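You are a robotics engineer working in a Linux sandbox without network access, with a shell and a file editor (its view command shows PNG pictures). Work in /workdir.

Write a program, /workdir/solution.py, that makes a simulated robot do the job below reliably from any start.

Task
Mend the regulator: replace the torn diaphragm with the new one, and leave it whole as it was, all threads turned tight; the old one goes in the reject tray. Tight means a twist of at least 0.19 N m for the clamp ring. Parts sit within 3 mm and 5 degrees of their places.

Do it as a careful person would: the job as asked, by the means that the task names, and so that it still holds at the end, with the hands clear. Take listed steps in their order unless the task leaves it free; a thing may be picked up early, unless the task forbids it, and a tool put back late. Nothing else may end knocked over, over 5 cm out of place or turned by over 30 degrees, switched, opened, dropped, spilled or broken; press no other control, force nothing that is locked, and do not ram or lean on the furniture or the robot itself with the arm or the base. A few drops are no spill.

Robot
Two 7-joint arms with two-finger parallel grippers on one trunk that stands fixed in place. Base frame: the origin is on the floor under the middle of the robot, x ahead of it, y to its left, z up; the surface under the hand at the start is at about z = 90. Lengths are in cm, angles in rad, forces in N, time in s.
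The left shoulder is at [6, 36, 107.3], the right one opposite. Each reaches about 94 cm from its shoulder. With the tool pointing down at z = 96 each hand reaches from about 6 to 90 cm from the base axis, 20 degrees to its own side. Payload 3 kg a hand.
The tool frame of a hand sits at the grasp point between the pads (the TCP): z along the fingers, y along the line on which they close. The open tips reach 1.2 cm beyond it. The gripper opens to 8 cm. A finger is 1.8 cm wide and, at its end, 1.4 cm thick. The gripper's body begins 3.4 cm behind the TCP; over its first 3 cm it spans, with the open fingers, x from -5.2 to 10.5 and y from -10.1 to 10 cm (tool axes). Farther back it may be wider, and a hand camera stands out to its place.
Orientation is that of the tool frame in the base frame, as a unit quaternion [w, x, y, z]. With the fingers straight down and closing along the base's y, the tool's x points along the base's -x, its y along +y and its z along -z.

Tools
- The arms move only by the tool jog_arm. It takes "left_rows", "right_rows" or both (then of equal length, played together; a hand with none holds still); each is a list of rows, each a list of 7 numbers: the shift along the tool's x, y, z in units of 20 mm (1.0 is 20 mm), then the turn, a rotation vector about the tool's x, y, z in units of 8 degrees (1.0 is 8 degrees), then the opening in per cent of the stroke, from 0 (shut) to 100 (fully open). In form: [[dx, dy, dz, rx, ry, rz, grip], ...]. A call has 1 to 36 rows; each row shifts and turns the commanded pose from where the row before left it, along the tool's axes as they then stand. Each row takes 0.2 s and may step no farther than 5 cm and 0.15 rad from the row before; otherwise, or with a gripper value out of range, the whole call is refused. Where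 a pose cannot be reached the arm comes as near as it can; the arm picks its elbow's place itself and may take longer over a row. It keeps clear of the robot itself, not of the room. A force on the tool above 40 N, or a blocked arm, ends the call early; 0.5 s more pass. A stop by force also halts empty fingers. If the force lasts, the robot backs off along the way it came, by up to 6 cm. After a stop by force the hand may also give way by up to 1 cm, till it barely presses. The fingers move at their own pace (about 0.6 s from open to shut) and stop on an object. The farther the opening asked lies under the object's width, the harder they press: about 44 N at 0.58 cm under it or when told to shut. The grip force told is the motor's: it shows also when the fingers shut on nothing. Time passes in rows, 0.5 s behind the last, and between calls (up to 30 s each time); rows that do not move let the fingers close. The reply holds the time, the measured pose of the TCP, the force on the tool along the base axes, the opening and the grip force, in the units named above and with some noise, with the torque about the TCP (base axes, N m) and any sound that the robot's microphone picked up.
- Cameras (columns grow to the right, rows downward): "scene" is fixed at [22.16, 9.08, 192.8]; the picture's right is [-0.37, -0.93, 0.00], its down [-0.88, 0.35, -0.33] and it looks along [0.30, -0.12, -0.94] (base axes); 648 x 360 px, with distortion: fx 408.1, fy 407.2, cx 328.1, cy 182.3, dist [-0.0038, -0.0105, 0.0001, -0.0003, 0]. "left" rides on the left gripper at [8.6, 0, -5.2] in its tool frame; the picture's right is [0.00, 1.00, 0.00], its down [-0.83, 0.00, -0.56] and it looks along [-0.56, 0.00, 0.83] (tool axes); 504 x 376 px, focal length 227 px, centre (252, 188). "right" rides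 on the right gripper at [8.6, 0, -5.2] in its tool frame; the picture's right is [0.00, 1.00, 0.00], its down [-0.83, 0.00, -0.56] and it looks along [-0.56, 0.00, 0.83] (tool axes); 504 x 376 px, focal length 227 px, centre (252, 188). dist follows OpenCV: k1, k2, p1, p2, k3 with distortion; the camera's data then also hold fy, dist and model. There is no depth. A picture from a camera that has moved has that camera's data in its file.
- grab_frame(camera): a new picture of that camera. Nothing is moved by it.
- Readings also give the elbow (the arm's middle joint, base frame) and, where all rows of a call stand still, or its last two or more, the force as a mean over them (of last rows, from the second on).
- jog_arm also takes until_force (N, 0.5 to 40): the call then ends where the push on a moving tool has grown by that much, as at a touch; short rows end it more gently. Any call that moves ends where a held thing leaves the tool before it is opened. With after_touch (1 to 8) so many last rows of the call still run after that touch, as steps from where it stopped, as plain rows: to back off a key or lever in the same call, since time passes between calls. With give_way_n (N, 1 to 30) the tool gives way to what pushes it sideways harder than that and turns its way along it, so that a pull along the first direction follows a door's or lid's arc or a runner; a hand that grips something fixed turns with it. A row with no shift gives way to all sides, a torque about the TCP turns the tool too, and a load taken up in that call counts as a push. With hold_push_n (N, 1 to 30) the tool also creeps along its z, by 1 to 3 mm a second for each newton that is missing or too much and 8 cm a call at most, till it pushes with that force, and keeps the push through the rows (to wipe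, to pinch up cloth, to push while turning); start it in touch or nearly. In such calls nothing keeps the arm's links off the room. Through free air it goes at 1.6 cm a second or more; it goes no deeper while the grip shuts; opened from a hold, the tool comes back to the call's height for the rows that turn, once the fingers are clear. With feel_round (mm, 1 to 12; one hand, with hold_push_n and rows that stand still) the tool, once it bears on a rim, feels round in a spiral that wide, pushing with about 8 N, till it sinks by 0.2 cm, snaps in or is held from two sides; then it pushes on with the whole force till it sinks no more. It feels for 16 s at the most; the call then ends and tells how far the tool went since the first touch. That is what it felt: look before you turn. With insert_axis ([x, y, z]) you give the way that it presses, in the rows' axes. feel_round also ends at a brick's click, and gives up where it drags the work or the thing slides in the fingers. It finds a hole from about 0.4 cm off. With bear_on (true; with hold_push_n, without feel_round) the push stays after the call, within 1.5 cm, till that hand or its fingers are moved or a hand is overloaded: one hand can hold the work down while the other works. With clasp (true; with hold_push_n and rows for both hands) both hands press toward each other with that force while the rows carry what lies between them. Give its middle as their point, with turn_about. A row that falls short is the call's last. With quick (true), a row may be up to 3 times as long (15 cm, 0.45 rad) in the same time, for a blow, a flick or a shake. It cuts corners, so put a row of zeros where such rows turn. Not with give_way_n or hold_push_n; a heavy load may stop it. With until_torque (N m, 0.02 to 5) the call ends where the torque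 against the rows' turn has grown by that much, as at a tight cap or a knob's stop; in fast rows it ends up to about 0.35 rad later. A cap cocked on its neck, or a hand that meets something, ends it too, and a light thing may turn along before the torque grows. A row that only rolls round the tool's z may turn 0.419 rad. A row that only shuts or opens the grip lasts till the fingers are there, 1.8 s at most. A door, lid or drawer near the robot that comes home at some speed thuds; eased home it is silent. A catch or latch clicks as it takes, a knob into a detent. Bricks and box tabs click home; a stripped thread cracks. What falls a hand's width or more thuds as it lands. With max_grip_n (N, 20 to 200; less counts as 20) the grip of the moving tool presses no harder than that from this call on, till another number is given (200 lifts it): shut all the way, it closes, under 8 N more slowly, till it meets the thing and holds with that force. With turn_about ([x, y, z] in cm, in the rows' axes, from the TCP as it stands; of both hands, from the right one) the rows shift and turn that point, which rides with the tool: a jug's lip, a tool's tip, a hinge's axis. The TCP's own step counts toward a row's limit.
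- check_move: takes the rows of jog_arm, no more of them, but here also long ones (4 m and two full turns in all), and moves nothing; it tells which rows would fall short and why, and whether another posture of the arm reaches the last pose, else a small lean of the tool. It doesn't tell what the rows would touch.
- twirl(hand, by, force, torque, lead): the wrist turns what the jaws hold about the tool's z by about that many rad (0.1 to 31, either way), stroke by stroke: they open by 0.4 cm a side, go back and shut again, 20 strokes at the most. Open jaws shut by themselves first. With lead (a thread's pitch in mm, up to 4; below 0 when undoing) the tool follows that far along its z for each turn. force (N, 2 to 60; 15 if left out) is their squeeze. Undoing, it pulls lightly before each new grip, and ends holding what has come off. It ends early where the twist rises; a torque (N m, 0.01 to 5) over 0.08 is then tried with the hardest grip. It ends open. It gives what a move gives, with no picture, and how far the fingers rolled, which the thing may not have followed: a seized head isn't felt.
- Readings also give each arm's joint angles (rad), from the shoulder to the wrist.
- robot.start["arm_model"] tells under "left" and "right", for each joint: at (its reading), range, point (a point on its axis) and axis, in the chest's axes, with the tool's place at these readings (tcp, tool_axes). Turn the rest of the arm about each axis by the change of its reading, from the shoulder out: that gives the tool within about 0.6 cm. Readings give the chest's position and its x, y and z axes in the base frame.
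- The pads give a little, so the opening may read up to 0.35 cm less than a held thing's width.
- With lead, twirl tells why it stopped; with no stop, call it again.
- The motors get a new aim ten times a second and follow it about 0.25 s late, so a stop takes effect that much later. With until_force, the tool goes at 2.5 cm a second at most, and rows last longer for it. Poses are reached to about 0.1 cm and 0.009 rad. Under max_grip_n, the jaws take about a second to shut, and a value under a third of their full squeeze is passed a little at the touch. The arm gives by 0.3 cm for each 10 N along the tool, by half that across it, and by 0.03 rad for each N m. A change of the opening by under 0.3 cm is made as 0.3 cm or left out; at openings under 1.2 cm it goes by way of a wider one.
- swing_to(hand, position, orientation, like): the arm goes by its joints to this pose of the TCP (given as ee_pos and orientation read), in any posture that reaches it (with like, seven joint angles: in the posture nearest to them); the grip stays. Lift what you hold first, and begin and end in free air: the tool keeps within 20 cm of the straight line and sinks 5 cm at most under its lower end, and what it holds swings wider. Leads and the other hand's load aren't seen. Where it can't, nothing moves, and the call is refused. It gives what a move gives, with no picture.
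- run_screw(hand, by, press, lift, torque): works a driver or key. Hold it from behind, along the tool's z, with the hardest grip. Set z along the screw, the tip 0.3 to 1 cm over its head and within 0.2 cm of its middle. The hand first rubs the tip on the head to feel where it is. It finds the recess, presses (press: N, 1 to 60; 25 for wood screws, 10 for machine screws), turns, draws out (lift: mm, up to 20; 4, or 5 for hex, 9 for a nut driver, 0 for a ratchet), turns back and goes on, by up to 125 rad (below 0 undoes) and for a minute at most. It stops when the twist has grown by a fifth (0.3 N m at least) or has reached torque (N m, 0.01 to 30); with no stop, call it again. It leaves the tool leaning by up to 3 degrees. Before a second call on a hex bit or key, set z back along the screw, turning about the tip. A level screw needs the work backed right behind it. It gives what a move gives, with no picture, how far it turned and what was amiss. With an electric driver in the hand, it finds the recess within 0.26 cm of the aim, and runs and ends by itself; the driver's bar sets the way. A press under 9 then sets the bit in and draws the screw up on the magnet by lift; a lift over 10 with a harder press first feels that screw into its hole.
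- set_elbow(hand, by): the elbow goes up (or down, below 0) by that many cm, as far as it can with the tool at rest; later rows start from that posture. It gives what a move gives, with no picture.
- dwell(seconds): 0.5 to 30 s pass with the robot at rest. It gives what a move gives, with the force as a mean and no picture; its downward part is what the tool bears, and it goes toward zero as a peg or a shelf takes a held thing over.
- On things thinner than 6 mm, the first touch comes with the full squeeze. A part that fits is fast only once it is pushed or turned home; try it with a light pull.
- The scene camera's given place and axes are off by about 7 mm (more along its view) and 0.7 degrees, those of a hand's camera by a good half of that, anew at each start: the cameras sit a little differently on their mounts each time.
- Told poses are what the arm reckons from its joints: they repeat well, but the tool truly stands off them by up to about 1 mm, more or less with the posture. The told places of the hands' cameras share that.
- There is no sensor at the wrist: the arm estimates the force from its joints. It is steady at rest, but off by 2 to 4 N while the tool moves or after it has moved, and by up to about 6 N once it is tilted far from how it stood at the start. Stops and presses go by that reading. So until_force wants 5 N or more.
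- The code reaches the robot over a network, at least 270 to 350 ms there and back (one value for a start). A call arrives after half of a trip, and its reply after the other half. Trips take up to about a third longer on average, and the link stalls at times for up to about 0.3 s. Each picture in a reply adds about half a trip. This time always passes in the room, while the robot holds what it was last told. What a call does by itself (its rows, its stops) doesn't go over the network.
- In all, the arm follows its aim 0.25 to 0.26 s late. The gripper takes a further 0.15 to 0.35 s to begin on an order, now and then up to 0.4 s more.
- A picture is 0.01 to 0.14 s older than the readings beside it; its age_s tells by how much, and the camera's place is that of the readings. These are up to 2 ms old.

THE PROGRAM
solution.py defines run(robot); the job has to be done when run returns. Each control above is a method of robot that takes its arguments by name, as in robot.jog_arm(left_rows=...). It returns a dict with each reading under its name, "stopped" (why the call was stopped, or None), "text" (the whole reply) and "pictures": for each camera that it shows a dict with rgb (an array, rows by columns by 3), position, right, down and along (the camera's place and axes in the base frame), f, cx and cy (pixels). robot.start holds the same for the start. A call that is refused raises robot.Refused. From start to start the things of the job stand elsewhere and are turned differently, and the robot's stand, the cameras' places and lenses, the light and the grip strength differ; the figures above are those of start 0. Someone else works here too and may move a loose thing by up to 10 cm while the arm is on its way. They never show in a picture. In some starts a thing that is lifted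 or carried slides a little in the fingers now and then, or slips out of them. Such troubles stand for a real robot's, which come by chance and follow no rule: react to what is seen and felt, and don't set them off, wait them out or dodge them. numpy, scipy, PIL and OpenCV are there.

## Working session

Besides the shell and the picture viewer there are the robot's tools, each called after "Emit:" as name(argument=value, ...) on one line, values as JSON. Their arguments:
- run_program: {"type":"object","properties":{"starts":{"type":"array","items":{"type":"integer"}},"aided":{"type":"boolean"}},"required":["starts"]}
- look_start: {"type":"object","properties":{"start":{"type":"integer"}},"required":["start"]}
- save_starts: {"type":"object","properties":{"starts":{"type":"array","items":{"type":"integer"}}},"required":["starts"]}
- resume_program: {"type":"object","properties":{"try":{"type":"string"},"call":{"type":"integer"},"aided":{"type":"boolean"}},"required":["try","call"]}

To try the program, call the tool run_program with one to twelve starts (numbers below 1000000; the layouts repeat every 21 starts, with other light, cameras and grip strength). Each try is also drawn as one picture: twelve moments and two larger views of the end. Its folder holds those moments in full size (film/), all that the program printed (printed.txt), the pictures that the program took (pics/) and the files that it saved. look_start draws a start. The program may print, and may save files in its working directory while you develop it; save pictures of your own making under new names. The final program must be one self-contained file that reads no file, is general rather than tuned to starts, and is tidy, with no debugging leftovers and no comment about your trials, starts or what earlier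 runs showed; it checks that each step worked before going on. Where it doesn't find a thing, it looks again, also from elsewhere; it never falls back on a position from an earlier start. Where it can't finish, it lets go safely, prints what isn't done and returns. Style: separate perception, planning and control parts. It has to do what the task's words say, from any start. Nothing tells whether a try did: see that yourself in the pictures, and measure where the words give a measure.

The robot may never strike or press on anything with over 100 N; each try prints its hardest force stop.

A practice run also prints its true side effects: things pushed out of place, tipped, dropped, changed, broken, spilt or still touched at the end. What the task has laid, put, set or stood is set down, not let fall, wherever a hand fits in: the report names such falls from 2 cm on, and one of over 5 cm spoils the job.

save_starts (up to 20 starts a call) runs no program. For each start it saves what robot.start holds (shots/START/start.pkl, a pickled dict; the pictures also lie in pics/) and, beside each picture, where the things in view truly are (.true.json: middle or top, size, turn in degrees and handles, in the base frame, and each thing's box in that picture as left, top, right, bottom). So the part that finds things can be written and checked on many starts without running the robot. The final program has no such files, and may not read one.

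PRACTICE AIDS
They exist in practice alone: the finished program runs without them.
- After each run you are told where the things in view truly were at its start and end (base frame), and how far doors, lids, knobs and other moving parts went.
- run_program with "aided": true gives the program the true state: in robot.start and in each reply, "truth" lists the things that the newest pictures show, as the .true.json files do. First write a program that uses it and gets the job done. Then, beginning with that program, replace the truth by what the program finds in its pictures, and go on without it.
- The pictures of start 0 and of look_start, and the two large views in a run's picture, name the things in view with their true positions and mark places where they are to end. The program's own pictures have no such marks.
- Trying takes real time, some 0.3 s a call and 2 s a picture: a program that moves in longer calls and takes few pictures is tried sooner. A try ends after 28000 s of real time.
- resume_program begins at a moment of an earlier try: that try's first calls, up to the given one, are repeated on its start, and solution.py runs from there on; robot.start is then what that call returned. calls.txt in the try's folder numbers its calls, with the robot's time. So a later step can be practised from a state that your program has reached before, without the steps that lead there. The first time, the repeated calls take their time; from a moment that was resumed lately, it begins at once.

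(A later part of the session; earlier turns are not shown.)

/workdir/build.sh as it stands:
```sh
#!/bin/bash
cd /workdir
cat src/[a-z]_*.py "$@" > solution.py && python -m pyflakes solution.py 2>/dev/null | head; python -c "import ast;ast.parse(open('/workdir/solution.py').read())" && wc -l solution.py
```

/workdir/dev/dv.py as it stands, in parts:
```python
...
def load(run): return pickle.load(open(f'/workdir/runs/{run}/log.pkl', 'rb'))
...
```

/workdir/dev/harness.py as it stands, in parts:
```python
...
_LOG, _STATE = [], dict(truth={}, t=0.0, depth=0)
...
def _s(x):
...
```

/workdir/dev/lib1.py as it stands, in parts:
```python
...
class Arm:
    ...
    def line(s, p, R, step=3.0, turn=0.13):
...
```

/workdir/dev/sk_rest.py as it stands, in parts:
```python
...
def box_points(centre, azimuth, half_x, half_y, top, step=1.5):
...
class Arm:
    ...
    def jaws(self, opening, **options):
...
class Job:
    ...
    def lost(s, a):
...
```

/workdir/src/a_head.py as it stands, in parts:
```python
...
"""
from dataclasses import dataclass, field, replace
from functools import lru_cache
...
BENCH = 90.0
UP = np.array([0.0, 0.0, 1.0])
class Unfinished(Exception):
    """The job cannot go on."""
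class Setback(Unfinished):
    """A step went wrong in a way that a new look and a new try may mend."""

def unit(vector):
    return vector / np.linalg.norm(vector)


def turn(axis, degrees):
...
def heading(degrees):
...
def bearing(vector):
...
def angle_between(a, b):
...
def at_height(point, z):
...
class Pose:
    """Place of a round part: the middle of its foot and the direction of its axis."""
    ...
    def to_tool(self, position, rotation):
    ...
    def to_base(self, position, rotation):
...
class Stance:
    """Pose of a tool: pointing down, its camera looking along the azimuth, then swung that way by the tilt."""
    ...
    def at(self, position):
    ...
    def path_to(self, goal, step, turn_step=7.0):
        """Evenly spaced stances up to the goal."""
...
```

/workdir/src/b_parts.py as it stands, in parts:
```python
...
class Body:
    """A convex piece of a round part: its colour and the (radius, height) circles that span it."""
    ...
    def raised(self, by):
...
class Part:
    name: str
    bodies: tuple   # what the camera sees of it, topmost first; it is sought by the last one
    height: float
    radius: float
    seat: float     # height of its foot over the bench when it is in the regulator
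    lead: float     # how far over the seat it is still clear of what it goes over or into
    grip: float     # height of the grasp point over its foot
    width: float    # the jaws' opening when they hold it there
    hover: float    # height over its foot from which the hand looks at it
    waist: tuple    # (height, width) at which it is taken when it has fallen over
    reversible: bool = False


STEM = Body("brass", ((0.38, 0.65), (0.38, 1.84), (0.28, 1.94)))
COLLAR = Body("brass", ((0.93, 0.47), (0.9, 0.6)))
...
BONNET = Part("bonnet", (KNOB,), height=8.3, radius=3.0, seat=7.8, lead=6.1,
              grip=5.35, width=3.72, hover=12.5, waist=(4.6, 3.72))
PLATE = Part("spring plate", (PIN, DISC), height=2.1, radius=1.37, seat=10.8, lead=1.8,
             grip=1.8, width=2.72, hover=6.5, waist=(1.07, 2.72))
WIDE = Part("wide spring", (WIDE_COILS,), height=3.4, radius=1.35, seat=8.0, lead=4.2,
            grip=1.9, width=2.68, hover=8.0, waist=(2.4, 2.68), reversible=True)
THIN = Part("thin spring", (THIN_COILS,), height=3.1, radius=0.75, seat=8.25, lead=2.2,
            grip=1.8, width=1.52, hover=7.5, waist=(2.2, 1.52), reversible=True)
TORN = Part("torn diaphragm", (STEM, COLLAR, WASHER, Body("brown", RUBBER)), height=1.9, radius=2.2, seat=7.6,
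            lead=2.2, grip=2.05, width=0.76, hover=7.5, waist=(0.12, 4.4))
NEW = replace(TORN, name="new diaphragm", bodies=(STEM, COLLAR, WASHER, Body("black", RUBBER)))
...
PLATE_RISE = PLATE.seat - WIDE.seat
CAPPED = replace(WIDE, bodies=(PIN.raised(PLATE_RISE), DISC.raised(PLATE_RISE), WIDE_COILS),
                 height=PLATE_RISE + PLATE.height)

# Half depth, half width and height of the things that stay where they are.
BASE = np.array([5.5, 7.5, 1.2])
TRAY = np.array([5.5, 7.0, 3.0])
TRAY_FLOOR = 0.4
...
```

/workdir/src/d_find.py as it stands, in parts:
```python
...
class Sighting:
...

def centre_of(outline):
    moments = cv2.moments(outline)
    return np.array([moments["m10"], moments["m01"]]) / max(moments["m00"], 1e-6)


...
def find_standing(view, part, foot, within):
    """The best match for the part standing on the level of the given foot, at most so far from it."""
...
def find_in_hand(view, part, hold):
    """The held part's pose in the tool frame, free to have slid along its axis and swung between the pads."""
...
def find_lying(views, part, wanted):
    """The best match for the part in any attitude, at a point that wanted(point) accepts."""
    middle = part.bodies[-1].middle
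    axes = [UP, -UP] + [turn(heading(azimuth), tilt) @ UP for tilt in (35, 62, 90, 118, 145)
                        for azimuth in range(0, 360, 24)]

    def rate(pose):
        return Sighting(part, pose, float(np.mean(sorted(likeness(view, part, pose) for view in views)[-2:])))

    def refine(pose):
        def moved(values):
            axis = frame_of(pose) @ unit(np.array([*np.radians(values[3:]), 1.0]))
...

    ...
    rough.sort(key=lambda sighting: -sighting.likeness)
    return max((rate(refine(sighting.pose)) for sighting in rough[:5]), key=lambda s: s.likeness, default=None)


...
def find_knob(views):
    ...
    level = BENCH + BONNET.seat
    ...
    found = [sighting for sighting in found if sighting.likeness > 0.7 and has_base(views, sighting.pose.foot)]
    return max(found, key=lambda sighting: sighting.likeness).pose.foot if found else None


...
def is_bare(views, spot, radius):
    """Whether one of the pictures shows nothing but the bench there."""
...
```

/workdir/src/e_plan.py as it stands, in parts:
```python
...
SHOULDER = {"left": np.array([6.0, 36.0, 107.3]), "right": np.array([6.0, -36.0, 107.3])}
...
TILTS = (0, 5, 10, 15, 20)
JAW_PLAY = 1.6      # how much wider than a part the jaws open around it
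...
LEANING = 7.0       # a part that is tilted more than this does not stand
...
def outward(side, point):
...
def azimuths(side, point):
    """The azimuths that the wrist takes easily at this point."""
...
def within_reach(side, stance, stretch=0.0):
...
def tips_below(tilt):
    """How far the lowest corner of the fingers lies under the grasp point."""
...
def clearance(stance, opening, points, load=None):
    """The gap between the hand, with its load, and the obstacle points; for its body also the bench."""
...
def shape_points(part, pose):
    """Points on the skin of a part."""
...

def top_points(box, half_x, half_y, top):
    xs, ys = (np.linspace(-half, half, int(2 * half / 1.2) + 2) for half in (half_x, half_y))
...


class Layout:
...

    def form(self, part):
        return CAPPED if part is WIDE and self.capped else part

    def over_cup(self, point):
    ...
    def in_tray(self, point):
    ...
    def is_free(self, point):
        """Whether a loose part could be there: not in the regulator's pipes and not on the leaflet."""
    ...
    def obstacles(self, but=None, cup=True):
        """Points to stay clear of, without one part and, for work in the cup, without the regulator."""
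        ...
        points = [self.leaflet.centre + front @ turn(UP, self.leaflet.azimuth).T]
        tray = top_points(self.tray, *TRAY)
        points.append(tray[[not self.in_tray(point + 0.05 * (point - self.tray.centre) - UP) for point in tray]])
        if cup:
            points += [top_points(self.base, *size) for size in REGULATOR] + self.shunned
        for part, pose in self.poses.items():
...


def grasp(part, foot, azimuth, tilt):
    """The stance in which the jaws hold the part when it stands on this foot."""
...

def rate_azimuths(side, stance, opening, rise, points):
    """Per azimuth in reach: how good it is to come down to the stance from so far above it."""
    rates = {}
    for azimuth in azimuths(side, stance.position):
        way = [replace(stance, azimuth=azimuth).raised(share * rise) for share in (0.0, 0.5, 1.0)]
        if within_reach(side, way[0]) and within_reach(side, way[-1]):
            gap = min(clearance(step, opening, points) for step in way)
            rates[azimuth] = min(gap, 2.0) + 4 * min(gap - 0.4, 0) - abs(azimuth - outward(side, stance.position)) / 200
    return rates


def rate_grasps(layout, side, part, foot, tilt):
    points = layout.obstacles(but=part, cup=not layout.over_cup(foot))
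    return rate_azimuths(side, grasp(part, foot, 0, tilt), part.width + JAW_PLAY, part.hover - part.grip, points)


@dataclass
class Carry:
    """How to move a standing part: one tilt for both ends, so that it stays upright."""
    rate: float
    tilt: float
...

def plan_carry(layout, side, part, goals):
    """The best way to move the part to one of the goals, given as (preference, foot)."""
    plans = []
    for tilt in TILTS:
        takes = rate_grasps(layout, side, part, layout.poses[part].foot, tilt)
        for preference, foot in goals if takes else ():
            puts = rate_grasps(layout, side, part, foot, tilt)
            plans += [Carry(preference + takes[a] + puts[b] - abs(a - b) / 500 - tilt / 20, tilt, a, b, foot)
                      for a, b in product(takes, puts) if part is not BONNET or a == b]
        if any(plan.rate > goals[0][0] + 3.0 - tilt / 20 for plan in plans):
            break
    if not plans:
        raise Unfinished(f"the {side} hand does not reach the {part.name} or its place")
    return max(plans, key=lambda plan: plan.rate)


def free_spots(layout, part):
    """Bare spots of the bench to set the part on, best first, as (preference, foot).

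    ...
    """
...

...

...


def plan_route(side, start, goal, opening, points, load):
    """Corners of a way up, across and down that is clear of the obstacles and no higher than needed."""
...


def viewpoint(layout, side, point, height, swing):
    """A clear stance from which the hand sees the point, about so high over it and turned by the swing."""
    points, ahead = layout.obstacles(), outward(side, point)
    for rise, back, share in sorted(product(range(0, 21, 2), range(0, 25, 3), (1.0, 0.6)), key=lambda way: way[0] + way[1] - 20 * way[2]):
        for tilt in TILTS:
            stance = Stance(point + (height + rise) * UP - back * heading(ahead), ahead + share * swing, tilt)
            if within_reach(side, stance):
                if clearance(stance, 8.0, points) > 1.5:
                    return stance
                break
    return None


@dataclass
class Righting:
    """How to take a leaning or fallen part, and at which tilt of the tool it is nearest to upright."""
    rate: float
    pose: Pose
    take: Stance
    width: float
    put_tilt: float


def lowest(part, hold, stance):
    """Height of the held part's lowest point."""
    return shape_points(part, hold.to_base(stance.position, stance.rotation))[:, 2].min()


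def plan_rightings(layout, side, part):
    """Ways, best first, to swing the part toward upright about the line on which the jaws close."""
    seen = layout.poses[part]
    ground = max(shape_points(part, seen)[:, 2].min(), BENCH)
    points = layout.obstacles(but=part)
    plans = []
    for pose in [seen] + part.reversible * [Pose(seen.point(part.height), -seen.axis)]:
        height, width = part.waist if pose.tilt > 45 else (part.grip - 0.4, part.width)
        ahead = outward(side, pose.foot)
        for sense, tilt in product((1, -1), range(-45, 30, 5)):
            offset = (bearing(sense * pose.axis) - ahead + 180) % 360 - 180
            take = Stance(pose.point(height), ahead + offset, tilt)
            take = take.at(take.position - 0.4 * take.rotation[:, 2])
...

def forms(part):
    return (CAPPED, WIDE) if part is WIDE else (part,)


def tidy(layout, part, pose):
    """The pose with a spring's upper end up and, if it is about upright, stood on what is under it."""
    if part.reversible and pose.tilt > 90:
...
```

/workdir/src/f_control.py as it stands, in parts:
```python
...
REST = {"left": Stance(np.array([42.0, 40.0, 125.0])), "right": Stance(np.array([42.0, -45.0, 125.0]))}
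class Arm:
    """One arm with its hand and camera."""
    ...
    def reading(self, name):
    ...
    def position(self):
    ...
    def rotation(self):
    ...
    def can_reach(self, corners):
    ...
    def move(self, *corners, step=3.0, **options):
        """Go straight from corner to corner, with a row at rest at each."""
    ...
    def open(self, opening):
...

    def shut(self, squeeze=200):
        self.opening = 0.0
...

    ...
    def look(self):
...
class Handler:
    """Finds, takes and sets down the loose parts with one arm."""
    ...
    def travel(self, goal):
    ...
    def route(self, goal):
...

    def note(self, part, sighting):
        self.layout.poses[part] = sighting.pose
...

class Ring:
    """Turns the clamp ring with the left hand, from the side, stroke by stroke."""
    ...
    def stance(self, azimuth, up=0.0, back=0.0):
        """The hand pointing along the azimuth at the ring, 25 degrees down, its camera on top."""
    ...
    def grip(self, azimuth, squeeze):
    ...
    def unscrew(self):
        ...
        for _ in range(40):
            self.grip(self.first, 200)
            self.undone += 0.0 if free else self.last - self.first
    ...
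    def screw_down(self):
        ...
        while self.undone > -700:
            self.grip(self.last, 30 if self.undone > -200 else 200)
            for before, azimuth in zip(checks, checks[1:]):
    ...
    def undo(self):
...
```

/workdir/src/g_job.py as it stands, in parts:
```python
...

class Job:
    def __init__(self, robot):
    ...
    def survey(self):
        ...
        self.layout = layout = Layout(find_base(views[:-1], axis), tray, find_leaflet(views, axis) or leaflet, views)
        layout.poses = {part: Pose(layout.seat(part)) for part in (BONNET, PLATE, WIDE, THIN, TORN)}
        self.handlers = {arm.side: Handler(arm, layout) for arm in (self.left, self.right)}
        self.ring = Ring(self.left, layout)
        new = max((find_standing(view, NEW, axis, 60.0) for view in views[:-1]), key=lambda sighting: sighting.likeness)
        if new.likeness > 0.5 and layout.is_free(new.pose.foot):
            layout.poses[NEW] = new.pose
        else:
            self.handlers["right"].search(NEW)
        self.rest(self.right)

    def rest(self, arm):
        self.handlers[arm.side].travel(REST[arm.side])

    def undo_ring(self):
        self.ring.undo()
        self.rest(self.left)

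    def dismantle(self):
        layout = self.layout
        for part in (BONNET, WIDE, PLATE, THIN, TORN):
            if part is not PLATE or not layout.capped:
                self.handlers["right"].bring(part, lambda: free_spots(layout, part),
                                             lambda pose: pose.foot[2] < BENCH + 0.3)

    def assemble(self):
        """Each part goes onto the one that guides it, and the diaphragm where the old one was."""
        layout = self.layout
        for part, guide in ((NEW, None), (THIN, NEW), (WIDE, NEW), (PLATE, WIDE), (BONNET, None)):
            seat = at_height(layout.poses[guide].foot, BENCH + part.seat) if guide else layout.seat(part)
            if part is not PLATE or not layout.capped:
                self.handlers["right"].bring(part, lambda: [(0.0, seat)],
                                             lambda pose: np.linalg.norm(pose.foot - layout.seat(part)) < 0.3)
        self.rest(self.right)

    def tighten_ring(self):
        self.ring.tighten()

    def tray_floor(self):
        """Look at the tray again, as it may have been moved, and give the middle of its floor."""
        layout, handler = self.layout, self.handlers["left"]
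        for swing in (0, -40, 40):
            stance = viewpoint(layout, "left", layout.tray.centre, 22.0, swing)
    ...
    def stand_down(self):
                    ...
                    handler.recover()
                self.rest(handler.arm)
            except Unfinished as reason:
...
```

```bash
cd /workdir && cat > dev/x_grip.py <<'EOF'

def experiment(robot):
    SQ = 20
    robot.start.setdefault('pictures', {})
    if 'right' not in robot.start['pictures']:
        robot.start['pictures'] = dict(right=robot.grab_frame(camera='right')['pictures']['right'])
    arm = Arm(robot, 'right')
    foot = np.array([59.18, -22.97, 90.0])
    arm.opening = 3.12
    arm.stance = Stance(foot + [0, 0, 1.8], 0)
    arm.shut(SQ); arm.holding = arm.width
    print('width', arm.width, arm.reading('grip_force'))
    hold = Pose(foot).to_tool(arm.position, arm.rotation)
    arm.move(arm.stance.raised(2.0), step=0.5)
    try:
        for i in range(12):
            arm.move(Stance(np.array([59.18, -22.97, 96.8]), 0), Stance(np.array([60.14, -2.97, 103.22]), 30), step=2.0)
            s = find_in_hand(arm.look(), THIN, hold); print(i, _STATE['t'], arm.width, arm.reading('grip_force'), _s(s))
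            arm.move(Stance(np.array([59.18, -22.97, 96.8]), 0), Stance(np.array([59.18, -22.97, 93.8]), 0), step=2.0)
    except Setback as e:
        print('lost', i, e, arm.position)
EOF
./build.sh dev/harness.py dev/x_grip.py
```

```text
1545 solution.py
```

Emit:
resume_program(try="025_start22", call=230, aided=true)

```text
start 22: the program ran to its end; ended at 480 s after 4 calls; force stops 0; side effects: none; picture: runs/026_start22/film.png
truly, at the start (base frame, cm): new diaphragm middle [50.6, -19.1, 90.9], turned -43.0 degrees; regulator bonnet middle [60.0, -3.0, 102.0], turned -90.0 degrees; clamp ring middle [60.0, -3.0, 98.4], turned -90.0 degrees; reject tray top [53.0, 22.0, 90.4], turned -90.0 degrees; height gauge slider middle [95.1, 30.0, 112.7], slid to 0.0 (shut 0.0, open 12.9); cylinder piston middle [71.0, 34.0, 91.5], turned -90.0 degrees; reject tray middle [53.0, 22.0, 91.5], turned -90.0 degrees; brass test block middle [70.0, 45.0, 91.8], turned -110.0 degrees; aluminium test block middle [71.0, 53.0, 92.0], turned -78.0 degrees; leaflet middle [78.6, -14.7, 103.3], turned -103.0 degrees
truly, at the end (base frame, cm): new diaphragm middle [60.1, -3.0, 98.5], turned 27.0 degrees; thin spring middle [56.9, -14.9, 91.7], turned 6.0 degrees; wide spring middle [53.1, -29.0, 91.7], turned -170.0 degrees; spring plate middle [53.1, -29.0, 93.8], turned -170.0 degrees; regulator bonnet middle [57.0, -39.0, 94.1], turned -90.0 degrees; clamp ring middle [57.0, -39.0, 90.7], turned -50.0 degrees; torn diaphragm middle [63.0, 15.0, 90.9], turned -90.0 degrees; reject tray top [53.0, 22.0, 90.4], turned -90.0 degrees; leaflet middle [78.6, -14.7, 103.3], turned -103.0 degrees; reject tray middle [53.0, 22.0, 91.5], turned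 -90.0 degrees; cylinder piston middle [71.0, 34.0, 91.5], turned -90.0 degrees; brass test block middle [70.0, 45.0, 91.8], turned -110.0 degrees
truly, parts that move: height gauge slider slides from 0 (shut) to 129 (open) mm: 0 at the start, 0 to 0 on the way, 0 at the end; first cupboard right door turns from 0 (shut) to 100 (open) degrees: 0 at the start, 0 to 0 on the way, 0 at the end
width 1.55 19.1
lost 0 the part slipped out of the jaws [ 60.03  -5.57 102.34]
```

```bash
cd /workdir && cp -r src /tmp/src_025 && cat dev/t10.py | head -60; python - <<'EOF'
import pickle
L=pickle.load(open('/workdir/runs/025_start21/log.pkl','rb'))
for l in L[15:22]:
    for t in l['truth']:
        if t['name'] in('spring plate',): print(t)
EOF
```

```text
from dv import *
import time
S.is_bare=lambda *a: True
def layout_of(i):
    s=pickle.load(open(f'/workdir/shots/{i}/start.pkl','rb'))
    views=[View(s['pictures'][c],8,cast_of(s['pictures'][c]),np.zeros(6)) for c in ('right','left')]
    k=find_knob(views); ax=at_height(np.round(k),90)
    lay=Layout(Box(ax,0),Box(ax+[-7,25,0],0),find_leaflet(views,ax),views)
    lay.poses={p:Pose(lay.seat(p)) for p in (BONNET,PLATE,WIDE,THIN,TORN)}
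    n=find_standing(views[0],NEW,ax,60); lay.poses[NEW]=n.pose
    return lay,n.likeness,k
if __name__=='__main__':
  for i in range(21):
    lay,lk,k=layout_of(i); t0=time.time(); out=[]
    def go(side,part,goals):
        p=plan_carry(lay,side,part,goals); lay.poses[part]=Pose(p.foot)
        if part is WIDE: lay.poses[PLATE]=Pose(p.foot+2.8*UP)
        out.append('%s(%d,%d)t%d r%.1f'%(part.name[:1],*(p.foot-lay.axis)[:2],p.tilt,p.rate-goals[0][0]) if p.foot[2]<90.1 else '%s t%d r%.1f'%(part.name[:1].upper(),p.tilt,p.rate))
    new=(lay.poses[NEW].foot-lay.axis)[:2].round()
    for part in (BONNET,WIDE,THIN,TORN): go('right',part,free_spots(lay,part))
    for part in (NEW,THIN,WIDE,BONNET): go('right',part,[(0,lay.seat(part))])
    go('left',TORN,[(0,lay.tray.centre+0.4*UP)])
    print(i,lay.axis[:2],'new',new,'%.2f'%lk,' '.join(out),'%.1fs'%(time.time()-t0),len(knob_looks(k)))
{'name': 'spring plate', 'centre': [60.0, -3.0, 101.8], 'size': [2.7, 2.7, 2.0], 'yaw': -90.0, 'tilt': 0, 'foot_top_z': [100.8, 102.8]}
{'name': 'spring plate', 'centre': [59.0, -22.9, 96.3], 'size': [2.7, 2.7, 2.0], 'yaw': -110.0, 'tilt': 0, 'foot_top_z': [95.3, 97.3]}
{'name': 'spring plate', 'centre': [59.0, -22.9, 93.8], 'size': [2.7, 2.7, 2.0], 'yaw': -110.0, 'tilt': 0, 'foot_top_z': [92.8, 94.8]}
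```

```bash
cd /workdir && python - <<'EOF'
import re
def sub(path, old, new, count=1):
    s=open(path).read(); assert s.count(old)>=1, (path, old[:60]); open(path,'w').write(s.replace(old,new,count))
def cut(path, start, end, new):
    s=open(path).read(); i=s.index(start); j=s.index(end,i) if end else len(s); open(path,'w').write(s[:i]+new+s[j:])

sub('src/a_head.py','''def unit(vector):''','''class Beyond(Unfinished):
    """This hand does not see or reach the part; the other one may."""


def unit(vector):''')

sub('src/b_parts.py','''    reversible: bool = False
''','''    squeeze: float = 20.0       # N
    reversible: bool = False    # whether it may stand on either end
''')
sub('src/b_parts.py','hover=12.5, waist=(4.6, 3.72))','hover=12.5, waist=(4.6, 3.72), squeeze=FULL_SQUEEZE)')
sub('src/b_parts.py','''STEM = Body(''','''FULL_SQUEEZE = 200.0

STEM = Body(''')
sub('src/b_parts.py','''# Half depth, half width''','''
def forms(part):
    return (CAPPED, WIDE) if part is WIDE else (part,)


# Half depth, half width''')

P='src/e_plan.py'
cut(P,'def top_points(','    def form(self','''def box_points(box, half_x, half_y, top):
    """Points on the top and the sides of an upright block."""
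    xs, ys = (np.linspace(-half, half, int(2 * half / 1.2) + 2) for half in (half_x, half_y))
    points = np.array(list(product(xs, ys, np.arange(top, 0.5, -1.5))))
    skin = (points[:, 2] == top) | (np.abs(points[:, 0]) == half_x) | (np.abs(points[:, 1]) == half_y)
    return box.centre + points[skin] @ turn(UP, box.azimuth).T


class Layout:
    """Where things are, as far as they have been seen."""

    def __init__(self, base, tray, leaflet, views):
        self.base, self.tray, self.leaflet, self.views = base, tray, leaflet, views
        self.poses = {part: Pose(self.seat(part)) for part in (BONNET, PLATE, WIDE, THIN, TORN)}
        self.lost = {NEW: self.axis}    # the parts to be sought, with where they were last
        self.capped = True              # whether the plate is on the wide spring
        self.shunned = []               # spots of the bench that turned out to be taken
        self.failed = []                # stances from which a part could not be taken

    @property
    def axis(self):
        return self.base.centre

    def seat(self, part):
        return self.axis + part.seat * UP

    def note(self, part, pose, capped=False):
        self.poses[part] = pose
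        self.lost.pop(part, None)
        if part is WIDE:
            if capped:
                self.note(PLATE, Pose(pose.point(PLATE_RISE), pose.axis))
            elif self.capped:
                self.lose(PLATE)
            self.capped = capped

    def lose(self, part):
        if part in self.poses:
            self.lost[part] = self.poses.pop(part).point(part.bodies[-1].middle)
        if part is WIDE and self.capped:
            self.lose(PLATE)

    def at_rest(self, part, pose):
        """The pose with a spring's upper end up and, if it is about upright, stood on what is under it."""
        if part.reversible and pose.tilt > 90:
            pose = Pose(pose.point(part.height), -pose.axis)
        if pose.tilt > LEANING:
            return pose
        foot = pose.point(part.bodies[-1].middle) - part.bodies[-1].middle * UP
        levels = BENCH + np.array([TRAY_FLOOR if self.in_tray(foot) else 0.0, BASE[2], part.seat])
        level = levels[np.argmin(np.abs(levels - foot[2]))]
        return Pose(at_height(foot, level) if abs(level - foot[2]) < 0.35 else foot)

    def has_failed(self, stance):
        return any(np.linalg.norm(stance.position - other.position) < 1.0 and abs(stance.tilt - other.tilt) < 12
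                   and abs((stance.azimuth - other.azimuth + 90) % 180 - 90) < 20 for other in self.failed)

''')
sub(P,'''        tray = top_points(self.tray, *TRAY)
''','''        tray = box_points(self.tray, *TRAY)
''')
sub(P,'''0.05 * (point - self.tray.centre) - UP) for point in tray]])''','''0.05 * at_height(point - self.tray.centre, -20.0)) for point in tray]])''')
sub(P,'[top_points(self.base, *size)','[box_points(self.base, *size)')
cut(P,'        tray = box_points(self.tray','        if cup:','''        tray = box_points(self.tray, *TRAY)
        beyond = tray + 0.05 * (tray - self.tray.centre)
        points.append(tray[[not self.in_tray(at_height(point, BENCH)) for point in beyond]])
''')

cut(P,'def rate_azimuths(','@dataclass\nclass Carry','''def rate_azimuths(side, stance, opening, rise, points):
    """Per azimuth that is clear and in reach: how good it is to come down to the stance from so far above it."""
    rates = {}
    for azimuth in azimuths(side, stance.position):
        way = [replace(stance, azimuth=azimuth).raised(share * rise) for share in (0.0, 0.5, 1.0)]
        if within_reach(side, way[0]) and within_reach(side, way[-1]):
            gap = min(clearance(step, opening, points) for step in way)
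            if gap > 0.0:
                aside = abs(azimuth - outward(side, stance.position))
                rates[azimuth] = min(gap, 2.0) + 4 * min(gap - 0.4, 0) - aside / 200
    return rates


def rate_grasps(layout, side, part, foot, tilt):
    points = layout.obstacles(but=part, cup=not layout.over_cup(foot))
    rates = rate_azimuths(side, grasp(part, foot, 0, tilt), part.width + JAW_PLAY, part.hover - part.grip, points)
    return {azimuth: rate - layout.has_failed(grasp(part, foot, azimuth, tilt)) for azimuth, rate in rates.items()}


''')
cut(P,'def plan_carry(','def free_spots','''def plan_carry(layout, side, part, goals):
    """The best way to move the part to one of the goals, given as (preference, foot); None if there is no clear one."""
    plans, pose = [], layout.poses[part]
    for tilt in TILTS if pose.tilt < LEANING else ():
        takes = rate_grasps(layout, side, part, pose.foot, tilt)
        for preference, foot in goals if takes else ():
            puts = rate_grasps(layout, side, part, foot, tilt)
            plans += [Carry(preference + takes[a] + puts[b] - abs(a - b) / 500 - tilt / 20, tilt, a, b, foot)
                      for a, b in product(takes, puts) if part is not BONNET or a == b]
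        if any(plan.rate > goals[0][0] + 3.0 - tilt / 20 for plan in plans):
            break
    return max(plans, key=lambda plan: plan.rate, default=None)


''')
cut(P,'def free_spots','def plan_route','''def both_reach(part, foot):
    return all(reaches_part(side, part, foot) for side in SHOULDER)


def reaches_part(side, part, foot):
    return within_reach(side, grasp(part, foot, outward(side, foot), 10).raised(part.hover - part.grip))


def free_spots(layout, part, shared=False):
    """Bare spots of the bench to set the part on, best first, as (preference, foot).

    A shared spot is one that both hands reach; other parts keep to the right, the tall bonnet well aside.
    """
    points = layout.obstacles(but=part)
    points = points[points[:, 2] < BENCH + 9.0, :2]
    spots = []
    for dx, dy in product(np.arange(-9.0, 4.0, 2.0), np.arange(-44.0, 19.0 if shared else 0.0, 2.0)):
        foot = layout.axis + [dx, dy, 0.0]
        room = np.linalg.norm(points - foot[:2], axis=1).min() - part.radius
        off = abs(np.hypot(dx, dy) - (36.0 if part is BONNET and not shared else 0.0))
        if room >= 2.5 and not layout.in_tray(foot):
            spots.append((0.5 * min(room, 6.0) - 0.04 * off, foot))

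    def usable(foot):
        reached = both_reach(part, foot) if shared else reaches_part("right", part, foot)
        return reached and is_bare(layout.views, foot, part.radius + 1.5)

    chosen = []
    for preference, foot in sorted(spots, key=lambda spot: -spot[0]):
        if len(chosen) < 6 and all(np.linalg.norm(foot - other) > 3.0 for _, other in chosen) and usable(foot):
            chosen.append((preference, foot))
    if not chosen:
        raise Unfinished(f"there is no free spot for the {part.name}")
    return chosen


''')
cut(P,'def viewpoint(',None,'''def viewpoint(layout, side, point, height, swing):
    """A clear stance from which the hand sees the point, about so high over it and turned by the swing."""
    points, ahead = layout.obstacles(), outward(side, point)
    ways = sorted(product(range(0, 21, 2), range(0, 25, 3), (1.0, 0.6)), key=lambda way: way[0] + way[1] - 20 * way[2])
    for rise, back, share in ways:
        for tilt in TILTS:
            stance = Stance(point + (height + rise) * UP - back * heading(ahead), ahead + share * swing, tilt)
            if within_reach(side, stance):
                if clearance(stance, 8.0, points) > 1.5:
                    return stance
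                break
    return None


def looks_around(point, height):
    """Looks at a point from three sides, each as (point, height, swing)."""
    return [(point, height, swing) for swing in (-55, 0, 55)]


def looks_along(layout, side, swing):
    """Overlapping looks along the bench, from its front edge to the leaflet."""
    offsets = (15, 0, -15, -30, -45) if side == "right" else (-5, 10, 25, 40)
    return [(layout.axis + [-14.0 + abs(swing) / 5, offset, 0.0], 26.0, swing) for offset in offsets]


def knob_looks(foot):
    """Stances around and over the knob, varied enough to calibrate the right hand's camera."""
    top = foot + BONNET.height * UP
    ahead, stances = outward("right", top), []
    for swing, offset in ((0, (0, 0, 10)), (-75, (0, 0, 4)), (-35, (-3, 0, 6)), (0, (0, 0, 4)),
                          (35, (2, 3, 6)), (75, (0, 0, 4)), (20, (0, -5, 8))):
        choices = (Stance(top + turn(UP, ahead + swing) @ offset - back * heading(ahead), ahead + swing, tilt)
                   for back, tilt in product(range(0, 30), (0, 10, 20)))
        stances.append(next(filter(lambda stance: within_reach("right", stance), choices), None))
    return [stance for stance in stances if stance]


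@dataclass
class Rescue:
    """How to take a part that has fallen over or stands in a tight spot, and at which tilt to set it down."""
    rate: float
    pose: Pose
    take: Stance
    widths: tuple   # the least and the most that the jaws may find between them
    put_tilt: float

    @property
    def start(self):
        return self.take.at(self.take.position - 5.0 * self.take.rotation[:, 2])


def resting_stance(part, hold, tilt):
    """The stance, over the origin, in which the held part just touches the bench."""
    stance = Stance(np.zeros(3), 0.0, tilt)
    return stance.raised(BENCH - shape_points(part, hold.to_base(stance.position, stance.rotation))[:, 2].min())


def most_upright(part, hold):
    """The tool's tilt at which the held part is set down most upright, and how far it then still leans."""
    def lean(tilt):
        return angle_between(Stance(np.zeros(3), 0.0, tilt).rotation @ hold.axis, UP)

    for tilt in sorted(range(-60, 50, 2), key=lean):
        stance = resting_stance(part, hold, tilt)
        if clearance(stance, 0.0, np.empty((0, 3))) > 0.2 and stance.position[2] - tips_below(tilt) > BENCH - 0.3:
            return tilt, lean(tilt)
    return 0, lean(0)


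def rescue_grasps(side, part, pose):
    """Stances all round the part, with the least and the most width that the jaws may find."""
    skin, ahead = shape_points(part, pose), outward(side, pose.foot)
    ground = max(skin[:, 2].min(), BENCH)
    height, width = part.waist if pose.tilt > 45 else (part.grip - 0.4, part.width)
    for spin, tilt, shift in product(range(0, 360, 30), range(-45, 30, 10), (0.0, -0.5, 0.5)):
        aside = (bearing(pose.axis) + spin - ahead + 180) % 360 - 180
        take = Stance(pose.point(height), ahead + aside, tilt)
        across, widths = take.rotation[:, 1], (width, width)
        if abs(across @ pose.axis) > 0.15:
            take, widths = take.at((skin.min(axis=0) + skin.max(axis=0)) / 2), (0.8, np.ptp(skin @ across))
        take = take.at(take.position - 0.4 * take.rotation[:, 2] + shift * heading(take.azimuth))
        take = take.raised(max(ground + 0.12 + tips_below(tilt) - take.position[2], 0.0))
        under_palm = np.min((skin - take.position) @ take.rotation[:, 2]) > -3.3
        if abs(aside) < 130 and widths[1] < 7.0 and under_palm and within_reach(side, take):
            yield take, widths, abs(aside) / 300 + abs(tilt) / 200 + abs(shift)


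def plan_rescues(layout, side, part):
    """Ways, best first, to carry the part into the open and swing it toward upright about the jaws' line."""
    seen, points, plans = layout.poses[part], layout.obstacles(but=part), []
    points = points[np.linalg.norm(points - seen.foot, axis=1) < 30.0]
    flipped = [Pose(seen.point(part.height), -seen.axis)] if part.reversible and seen.tilt > 45 else []
    for pose in [seen] + flipped:
        for take, widths, cost in rescue_grasps(side, layout.form(part), pose):
            plan = Rescue(0.0, pose, take, widths, take.tilt)
            way = [take] + take.path_to(plan.start, 2.5)
            gap = min(clearance(stance, widths[1] + JAW_PLAY, points) for stance in way)
            lean = 45.0
            if gap > -1.0 and widths[0] == widths[1]:
                plan.put_tilt, lean = most_upright(part, pose.to_tool(take.position, take.rotation))
            plan.rate = min(gap, 0.8) + 10 * min(gap - 0.1, 0) - lean / 12 - cost - 3 * layout.has_failed(take)
            plans += [plan] * int(gap > -1.0)
    return sorted(plans, key=lambda plan: -plan.rate)


def set_down_stances(layout, side, part, hold, tilt):
    """Stances, best first, in which the held part just touches a free spot of the bench."""
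    points, rated = layout.obstacles(but=part), []
    height = max(resting_stance(part, hold, tilt).position[2], BENCH + tips_below(tilt) + 0.1)
    for preference, foot in free_spots(layout, part, shared=side == "left"):
        stance = Stance(at_height(foot, height), 0.0, tilt)
        rated += [(preference + rate, replace(stance, azimuth=azimuth))
                  for azimuth, rate in rate_azimuths(side, stance, part.waist[1] + JAW_PLAY, 5.0, points).items()]
    return [stance for _, stance in sorted(rated, key=lambda item: -item[0])]
''')

C='src/f_control.py'
sub(C,'def shut(self, squeeze=200):','def shut(self, squeeze):')
sub(C,'self.grip(self.first, 200)','self.grip(self.first, FULL_SQUEEZE)')
sub(C,'30 if self.undone > -200 else 200)','30 if self.undone > -200 else FULL_SQUEEZE)')
cut(C,'    def note(self, part, sighting):','class Ring:','''    def look_from(self, looks):
        views = []
        for look in looks:
            stance = viewpoint(self.layout, self.arm.side, *look)
            if stance and self.arm.can_reach(self.route(stance)):
                self.travel(stance)
                views.append(self.arm.look())
        return views

    def observe(self, part, azimuth, tilt):
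        """Look down at the part where it should stand; tells whether it does, and else finds where it is."""
        layout = self.layout
        due = layout.poses[part].foot
        hover, on_bench = Stance(due + part.hover * UP, azimuth, tilt), due[2] < BENCH + 1.0
        self.travel(hover)
        view = self.arm.look()
        sighting = best_of(find_standing(view, form, due, 11.0 if on_bench else 0.5) for form in forms(part))
        if sighting.likeness > 0.65 and (on_bench or np.linalg.norm(sighting.pose.foot - due) < 0.35):
            layout.note(part, sighting.pose, sighting.part is CAPPED)
        else:
            layout.lose(part)
            self.search(part)
        there = np.linalg.norm(layout.poses[part].foot - due) < 0.35 and layout.poses[part].tilt < LEANING
        if there and self.arm.stance is not hover:
            self.travel(hover)
        return there

    def search(self, part):
        """Find a lost part in whatever attitude: around its last place, then all along the bench."""
        layout, side, rejected = self.layout, self.arm.side, []

        def sought(views, near=None):
            def wanted(point):
                return (layout.is_free(point) and all(np.linalg.norm(point - other) > 1.5 for other in rejected)
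                        and (near is None or np.linalg.norm(point - near) < 5.0))
            return best_of(find_lying(views, form, wanted) for form in forms(part))

        self.arm.open(8.0)
        for looks in [looks_around(layout.lost[part], 14.0)] + [looks_along(layout, side, swing) for swing in (0, -55, 55)]:
            views, rejected[:] = self.look_from(looks), []
            for _ in range(3):
                rough = sought(views)
                if rough is None or rough.likeness < 0.45:
                    break
                point = rough.pose.point(part.bodies[-1].middle)
                close = sought(self.look_from(looks_around(point, 8.0)), point)
                if close and close.likeness > 0.62:
                    layout.note(part, layout.at_rest(part, close.pose), close.part is CAPPED)
                    return
                rejected.append(point)
        raise Beyond(f"the {part.name} is nowhere to be seen")

    def take(self, part, pose, stance, widths, way_out):
        """Go straight to the stance, grip the part there and lift it along the way out."""
        arm = self.arm
        self.layout.failed.append(stance)
        arm.open(widths[1] + JAW_PLAY)
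        if arm.move(stance, step=0.5, until_force=12):
            raise Setback(f"the fingers met something on their way to the {part.name}")
        arm.shut(part.squeeze)
        if not widths[0] - 0.35 < arm.width < widths[1] + 0.35:
            raise Setback(f"the jaws missed the {part.name}")
        arm.holding, self.part = arm.width, part
        self.hold = pose.to_tool(arm.position, arm.rotation)
        self.hold.foot[1] -= self.hold.point(part.height / 2)[1]
        if arm.move(*way_out, step=0.5, until_force=20):
            self.part = None
            raise Setback(f"the {part.name} does not come off")
        self.layout.failed.pop()

    def check_hold(self):
        """Look at the held part; tells whether it still sits in the jaws as it did, and else notes how it does."""
        sighting = find_in_hand(self.arm.look(), self.layout.form(self.part), self.hold)
        if sighting.likeness < 0.4:
            return False
        slide = (sighting.pose.foot - self.hold.foot) @ self.hold.axis
        if abs(slide) > 0.25 or angle_between(sighting.pose.axis, self.hold.axis) > 5.0:
            self.hold = sighting.pose
            return False
        return True

    def held_pose(self):
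        return self.hold.to_base(self.arm.position, self.arm.rotation)

    def release(self, pose):
        arm, part = self.arm, self.part
        self.layout.note(part, pose, self.layout.capped)
        self.part = None
        arm.open(arm.width + JAW_PLAY)
        arm.move(arm.stance.raised(3.0), step=1.0)

    def put(self, foot, azimuth, tilt):
        """Set the held part down, or into its seat, feeling for the way in where it meets an edge."""
        arm, part, seat = self.arm, self.part, self.layout.over_cup(foot)
        stance, lead = Stance(foot, azimuth, tilt), part.lead if seat else 1.5
        stance = stance.at(foot - stance.rotation @ self.hold.foot)
        self.travel(stance.raised(lead + 1.0))
        if not self.check_hold():
            raise Setback(f"the {part.name} has shifted in the jaws")
        arm.move(stance.raised(lead), step=0.5)
        stance = stance.at(stance.position + 0.5 * at_height(foot - self.held_pose().foot, 0.0))
        offsets = [radius * heading(azimuth + spin) for radius in (0.14, 0.28) for spin in (0, 180, 60, 240, 120, 300)]
        for offset in [0.0] + (offsets if seat else []):
            goal = stance.at(stance.position + offset)
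            arm.move(goal.at(at_height(goal.position, arm.stance.position[2])))
            arm.move(goal.raised(-0.15), step=0.2, until_force=9)
            if self.held_pose().foot[2] - foot[2] < (0.25 if seat else 0.6):
                self.release(Pose(foot))
                return
            arm.move(arm.stance.raised(0.6), step=0.5)
        if not seat:
            self.layout.shunned.append(shape_points(part, Pose(foot)))
        raise Setback(f"the {part.name} does not go down into its place")

    def lay_down(self, tilt):
        """Lower the held part onto a free spot of the bench, with the tool at this tilt, and let go."""
        arm, part = self.arm, self.part
        for stance in set_down_stances(self.layout, arm.side, part, self.hold, tilt)[:40]:
            corners = self.route(stance.raised(3.0))
            if arm.can_reach(corners + [stance]):
                arm.move(*corners, step=2.0)
                arm.move(stance.raised(-0.1), step=0.2, until_force=7)
                self.release(self.held_pose())
                self.layout.lose(part)
                return
        raise Unfinished(f"there is no way to set the {part.name} down")

    def recover(self):
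        """After a setback: get clear, with empty jaws."""
        arm = self.arm
        with suppress(Setback):
            if self.part and arm.holding:
                arm.move(arm.stance.raised(1.0), step=0.5)
                self.lay_down(most_upright(self.part, self.hold)[0])
                return
        if self.part:
            self.layout.note(self.part, self.held_pose(), self.layout.capped)
            self.layout.lose(self.part)
            self.part = None
        with suppress(Setback):
            arm.open(arm.width + JAW_PLAY)
            arm.move(arm.stance.raised(np.clip(BENCH + 13.0 - arm.position[2], 3.0, 10.0)), step=1.0)

    def rescue(self, part):
        """Take a part that has fallen over or stands in a tight spot, and set it down in the open."""
        for plan in plan_rescues(self.layout, self.arm.side, part)[:20]:
            corners = self.route(plan.start)
            if self.arm.can_reach(corners + [plan.take]):
                self.arm.move(*corners)
                self.take(part, plan.pose, plan.take, plan.widths, (plan.take.raised(0.8), plan.start))
                self.lay_down(plan.put_tilt)
                return
        raise Beyond(f"the {part.name} is out of reach")

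    def attempt(self, part, goals, arrived):
        """One go at moving the part to one of the goals; tells whether it is then seen where arrived(pose) holds."""
        layout = self.layout
        plan = plan_carry(layout, self.arm.side, part, goals)
        if plan is None:
            self.rescue(part)
            return False
        self.arm.open(part.width + 3.0)
        if not self.observe(part, plan.take_azimuth, plan.tilt):
            return False
        pose = layout.poses[part]
        if arrived(pose):
            return True
        stance = grasp(part, pose.foot, plan.take_azimuth, plan.tilt)
        lift = part.lead if layout.over_cup(pose.foot) else 2.0
        self.take(part, pose, stance, (part.width, part.width), [stance.raised(lift)])
        self.put(plan.foot, plan.put_azimuth, plan.tilt)
        return self.observe(part, plan.put_azimuth, plan.tilt) and arrived(layout.poses[part])


''')
sub('src/a_head.py','from dataclasses import','from contextlib import suppress\nfrom dataclasses import')
D='src/d_find.py'
sub(D,'def centre_of(outline):','''def best_of(sightings):
    return max(filter(None, sightings), key=lambda sighting: sighting.likeness, default=None)


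def centre_of(outline):''')
sub(D,'return max((rate(refine(sighting.pose)) for sighting in rough[:5]), key=lambda s: s.likeness, default=None)','return best_of(rate(refine(sighting.pose)) for sighting in rough[:5])')
sub(D,'return max(found, key=lambda sighting: sighting.likeness).pose.foot if found else None','return best_of(found).pose.foot if found else None')

J='src/g_job.py'
cut(J,'        layout.poses = {part: Pose','    def tighten_ring','''        self.handlers = {arm.side: Handler(arm, layout) for arm in (self.left, self.right)}
        self.ring = Ring(self.left, layout)
        self.find_new(views[:-1])
        self.rest("right")

    def find_new(self, views):
        layout = self.layout
        sighting = best_of(find_standing(view, NEW, layout.axis, 60.0) for view in views)
        if sighting and sighting.likeness > 0.5 and layout.is_free(sighting.pose.foot):
            layout.note(NEW, sighting.pose)
        else:
            layout.lose(NEW)
            self.find_lost("right")

    def rest(self, side):
        self.handlers[side].travel(REST[side])

    def find_lost(self, side):
        """Seek whatever is lost, with the other hand too if this one does not see it."""
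        for part in (BONNET, WIDE, PLATE, THIN, TORN, NEW):
            if part in self.layout.lost:
                try:
                    self.handlers[side].search(part)
                except Beyond:
                    with self.stepping_in(side) as helper:
                        self.handlers[helper].search(part)

    @contextmanager
    def stepping_in(self, side):
        """Let the other hand work in the place of this one for a while."""
        helper = "left" if side == "right" else "right"
        self.rest(side)
        yield helper
        self.rest(helper)

    def bring(self, side, part, goals, arrived, recheck=None, alone=False):
        """Move the part to one of goals() until it is seen at a pose that arrived(pose) accepts.

        After a mishap, recheck() is called once the part is out of the regulator's way.
        """
        layout, handler, disturbed = self.layout, self.handlers[side], False
        for _ in range(ATTEMPTS):
            try:
                self.find_lost(side)
                if recheck and disturbed and not layout.over_cup(layout.poses[part].foot):
                    recheck()
                    disturbed = False
                if handler.attempt(part, goals(), arrived):
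                    return
                disturbed = True
            except Setback as setback:
                print(f"Trying again: {setback}.")
                handler.recover()
                disturbed = True
            except Beyond:
                if alone:
                    raise
                with self.stepping_in(side) as helper:
                    layout.lose(part)
                    self.bring(helper, part, lambda: free_spots(layout, part, shared=True),
                               lambda pose: both_reach(part, pose.foot), alone=True)
        raise Unfinished(f"the {part.name} would not go where it belongs")

    def undo_ring(self):
        self.ring.undo()
        self.rest("left")

    def dismantle(self):
        """Look over the bench anew, then set the parts down on it; the old diaphragm where both hands reach it."""
        layout = self.layout
        layout.views = self.handlers["right"].look_from(looks_along(layout, "right", 0)[::-1])
        self.find_new(layout.views)
        for part in (BONNET, WIDE, PLATE, THIN, TORN):
            if part is not PLATE or not layout.capped:
                self.bring("right", part, lambda: free_spots(layout, part, shared=part is TORN),
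                           lambda pose: pose.foot[2] < BENCH + 0.3)

    def fit(self, part):
        """Put the part into its seat, centred on the one that guides it."""
        layout = self.layout
        under, guide = {NEW: (None, None), THIN: (NEW, NEW), WIDE: (THIN, NEW),
                        PLATE: (WIDE, WIDE), BONNET: (WIDE, None)}[part]

        def goals():
            return [(0.0, at_height(layout.poses[guide].foot if guide else layout.axis, BENCH + part.seat))]

        self.bring("right", part, goals, lambda pose: np.linalg.norm(pose.foot - layout.seat(part)) < 0.3,
                   recheck=under and (lambda: self.fit(under)))
        if part is WIDE and not layout.capped:
            self.fit(PLATE)

    def assemble(self):
        for part in (NEW, THIN, WIDE, BONNET):
            self.fit(part)
        self.rest("right")

''')
sub(J,'''self.rest(self.left)
                return
            self.handlers["left"].bring(TORN,''','''self.rest("left")
                return
            self.bring("left", TORN,''')
sub(J,'self.rest(handler.arm)','self.rest(side)')
sub(J,'class Job:','ATTEMPTS = 16\n\n\nclass Job:')
sub('src/a_head.py','from contextlib import suppress','from contextlib import contextmanager, suppress')
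EOF
./build.sh
```

```text
1603 solution.py
```

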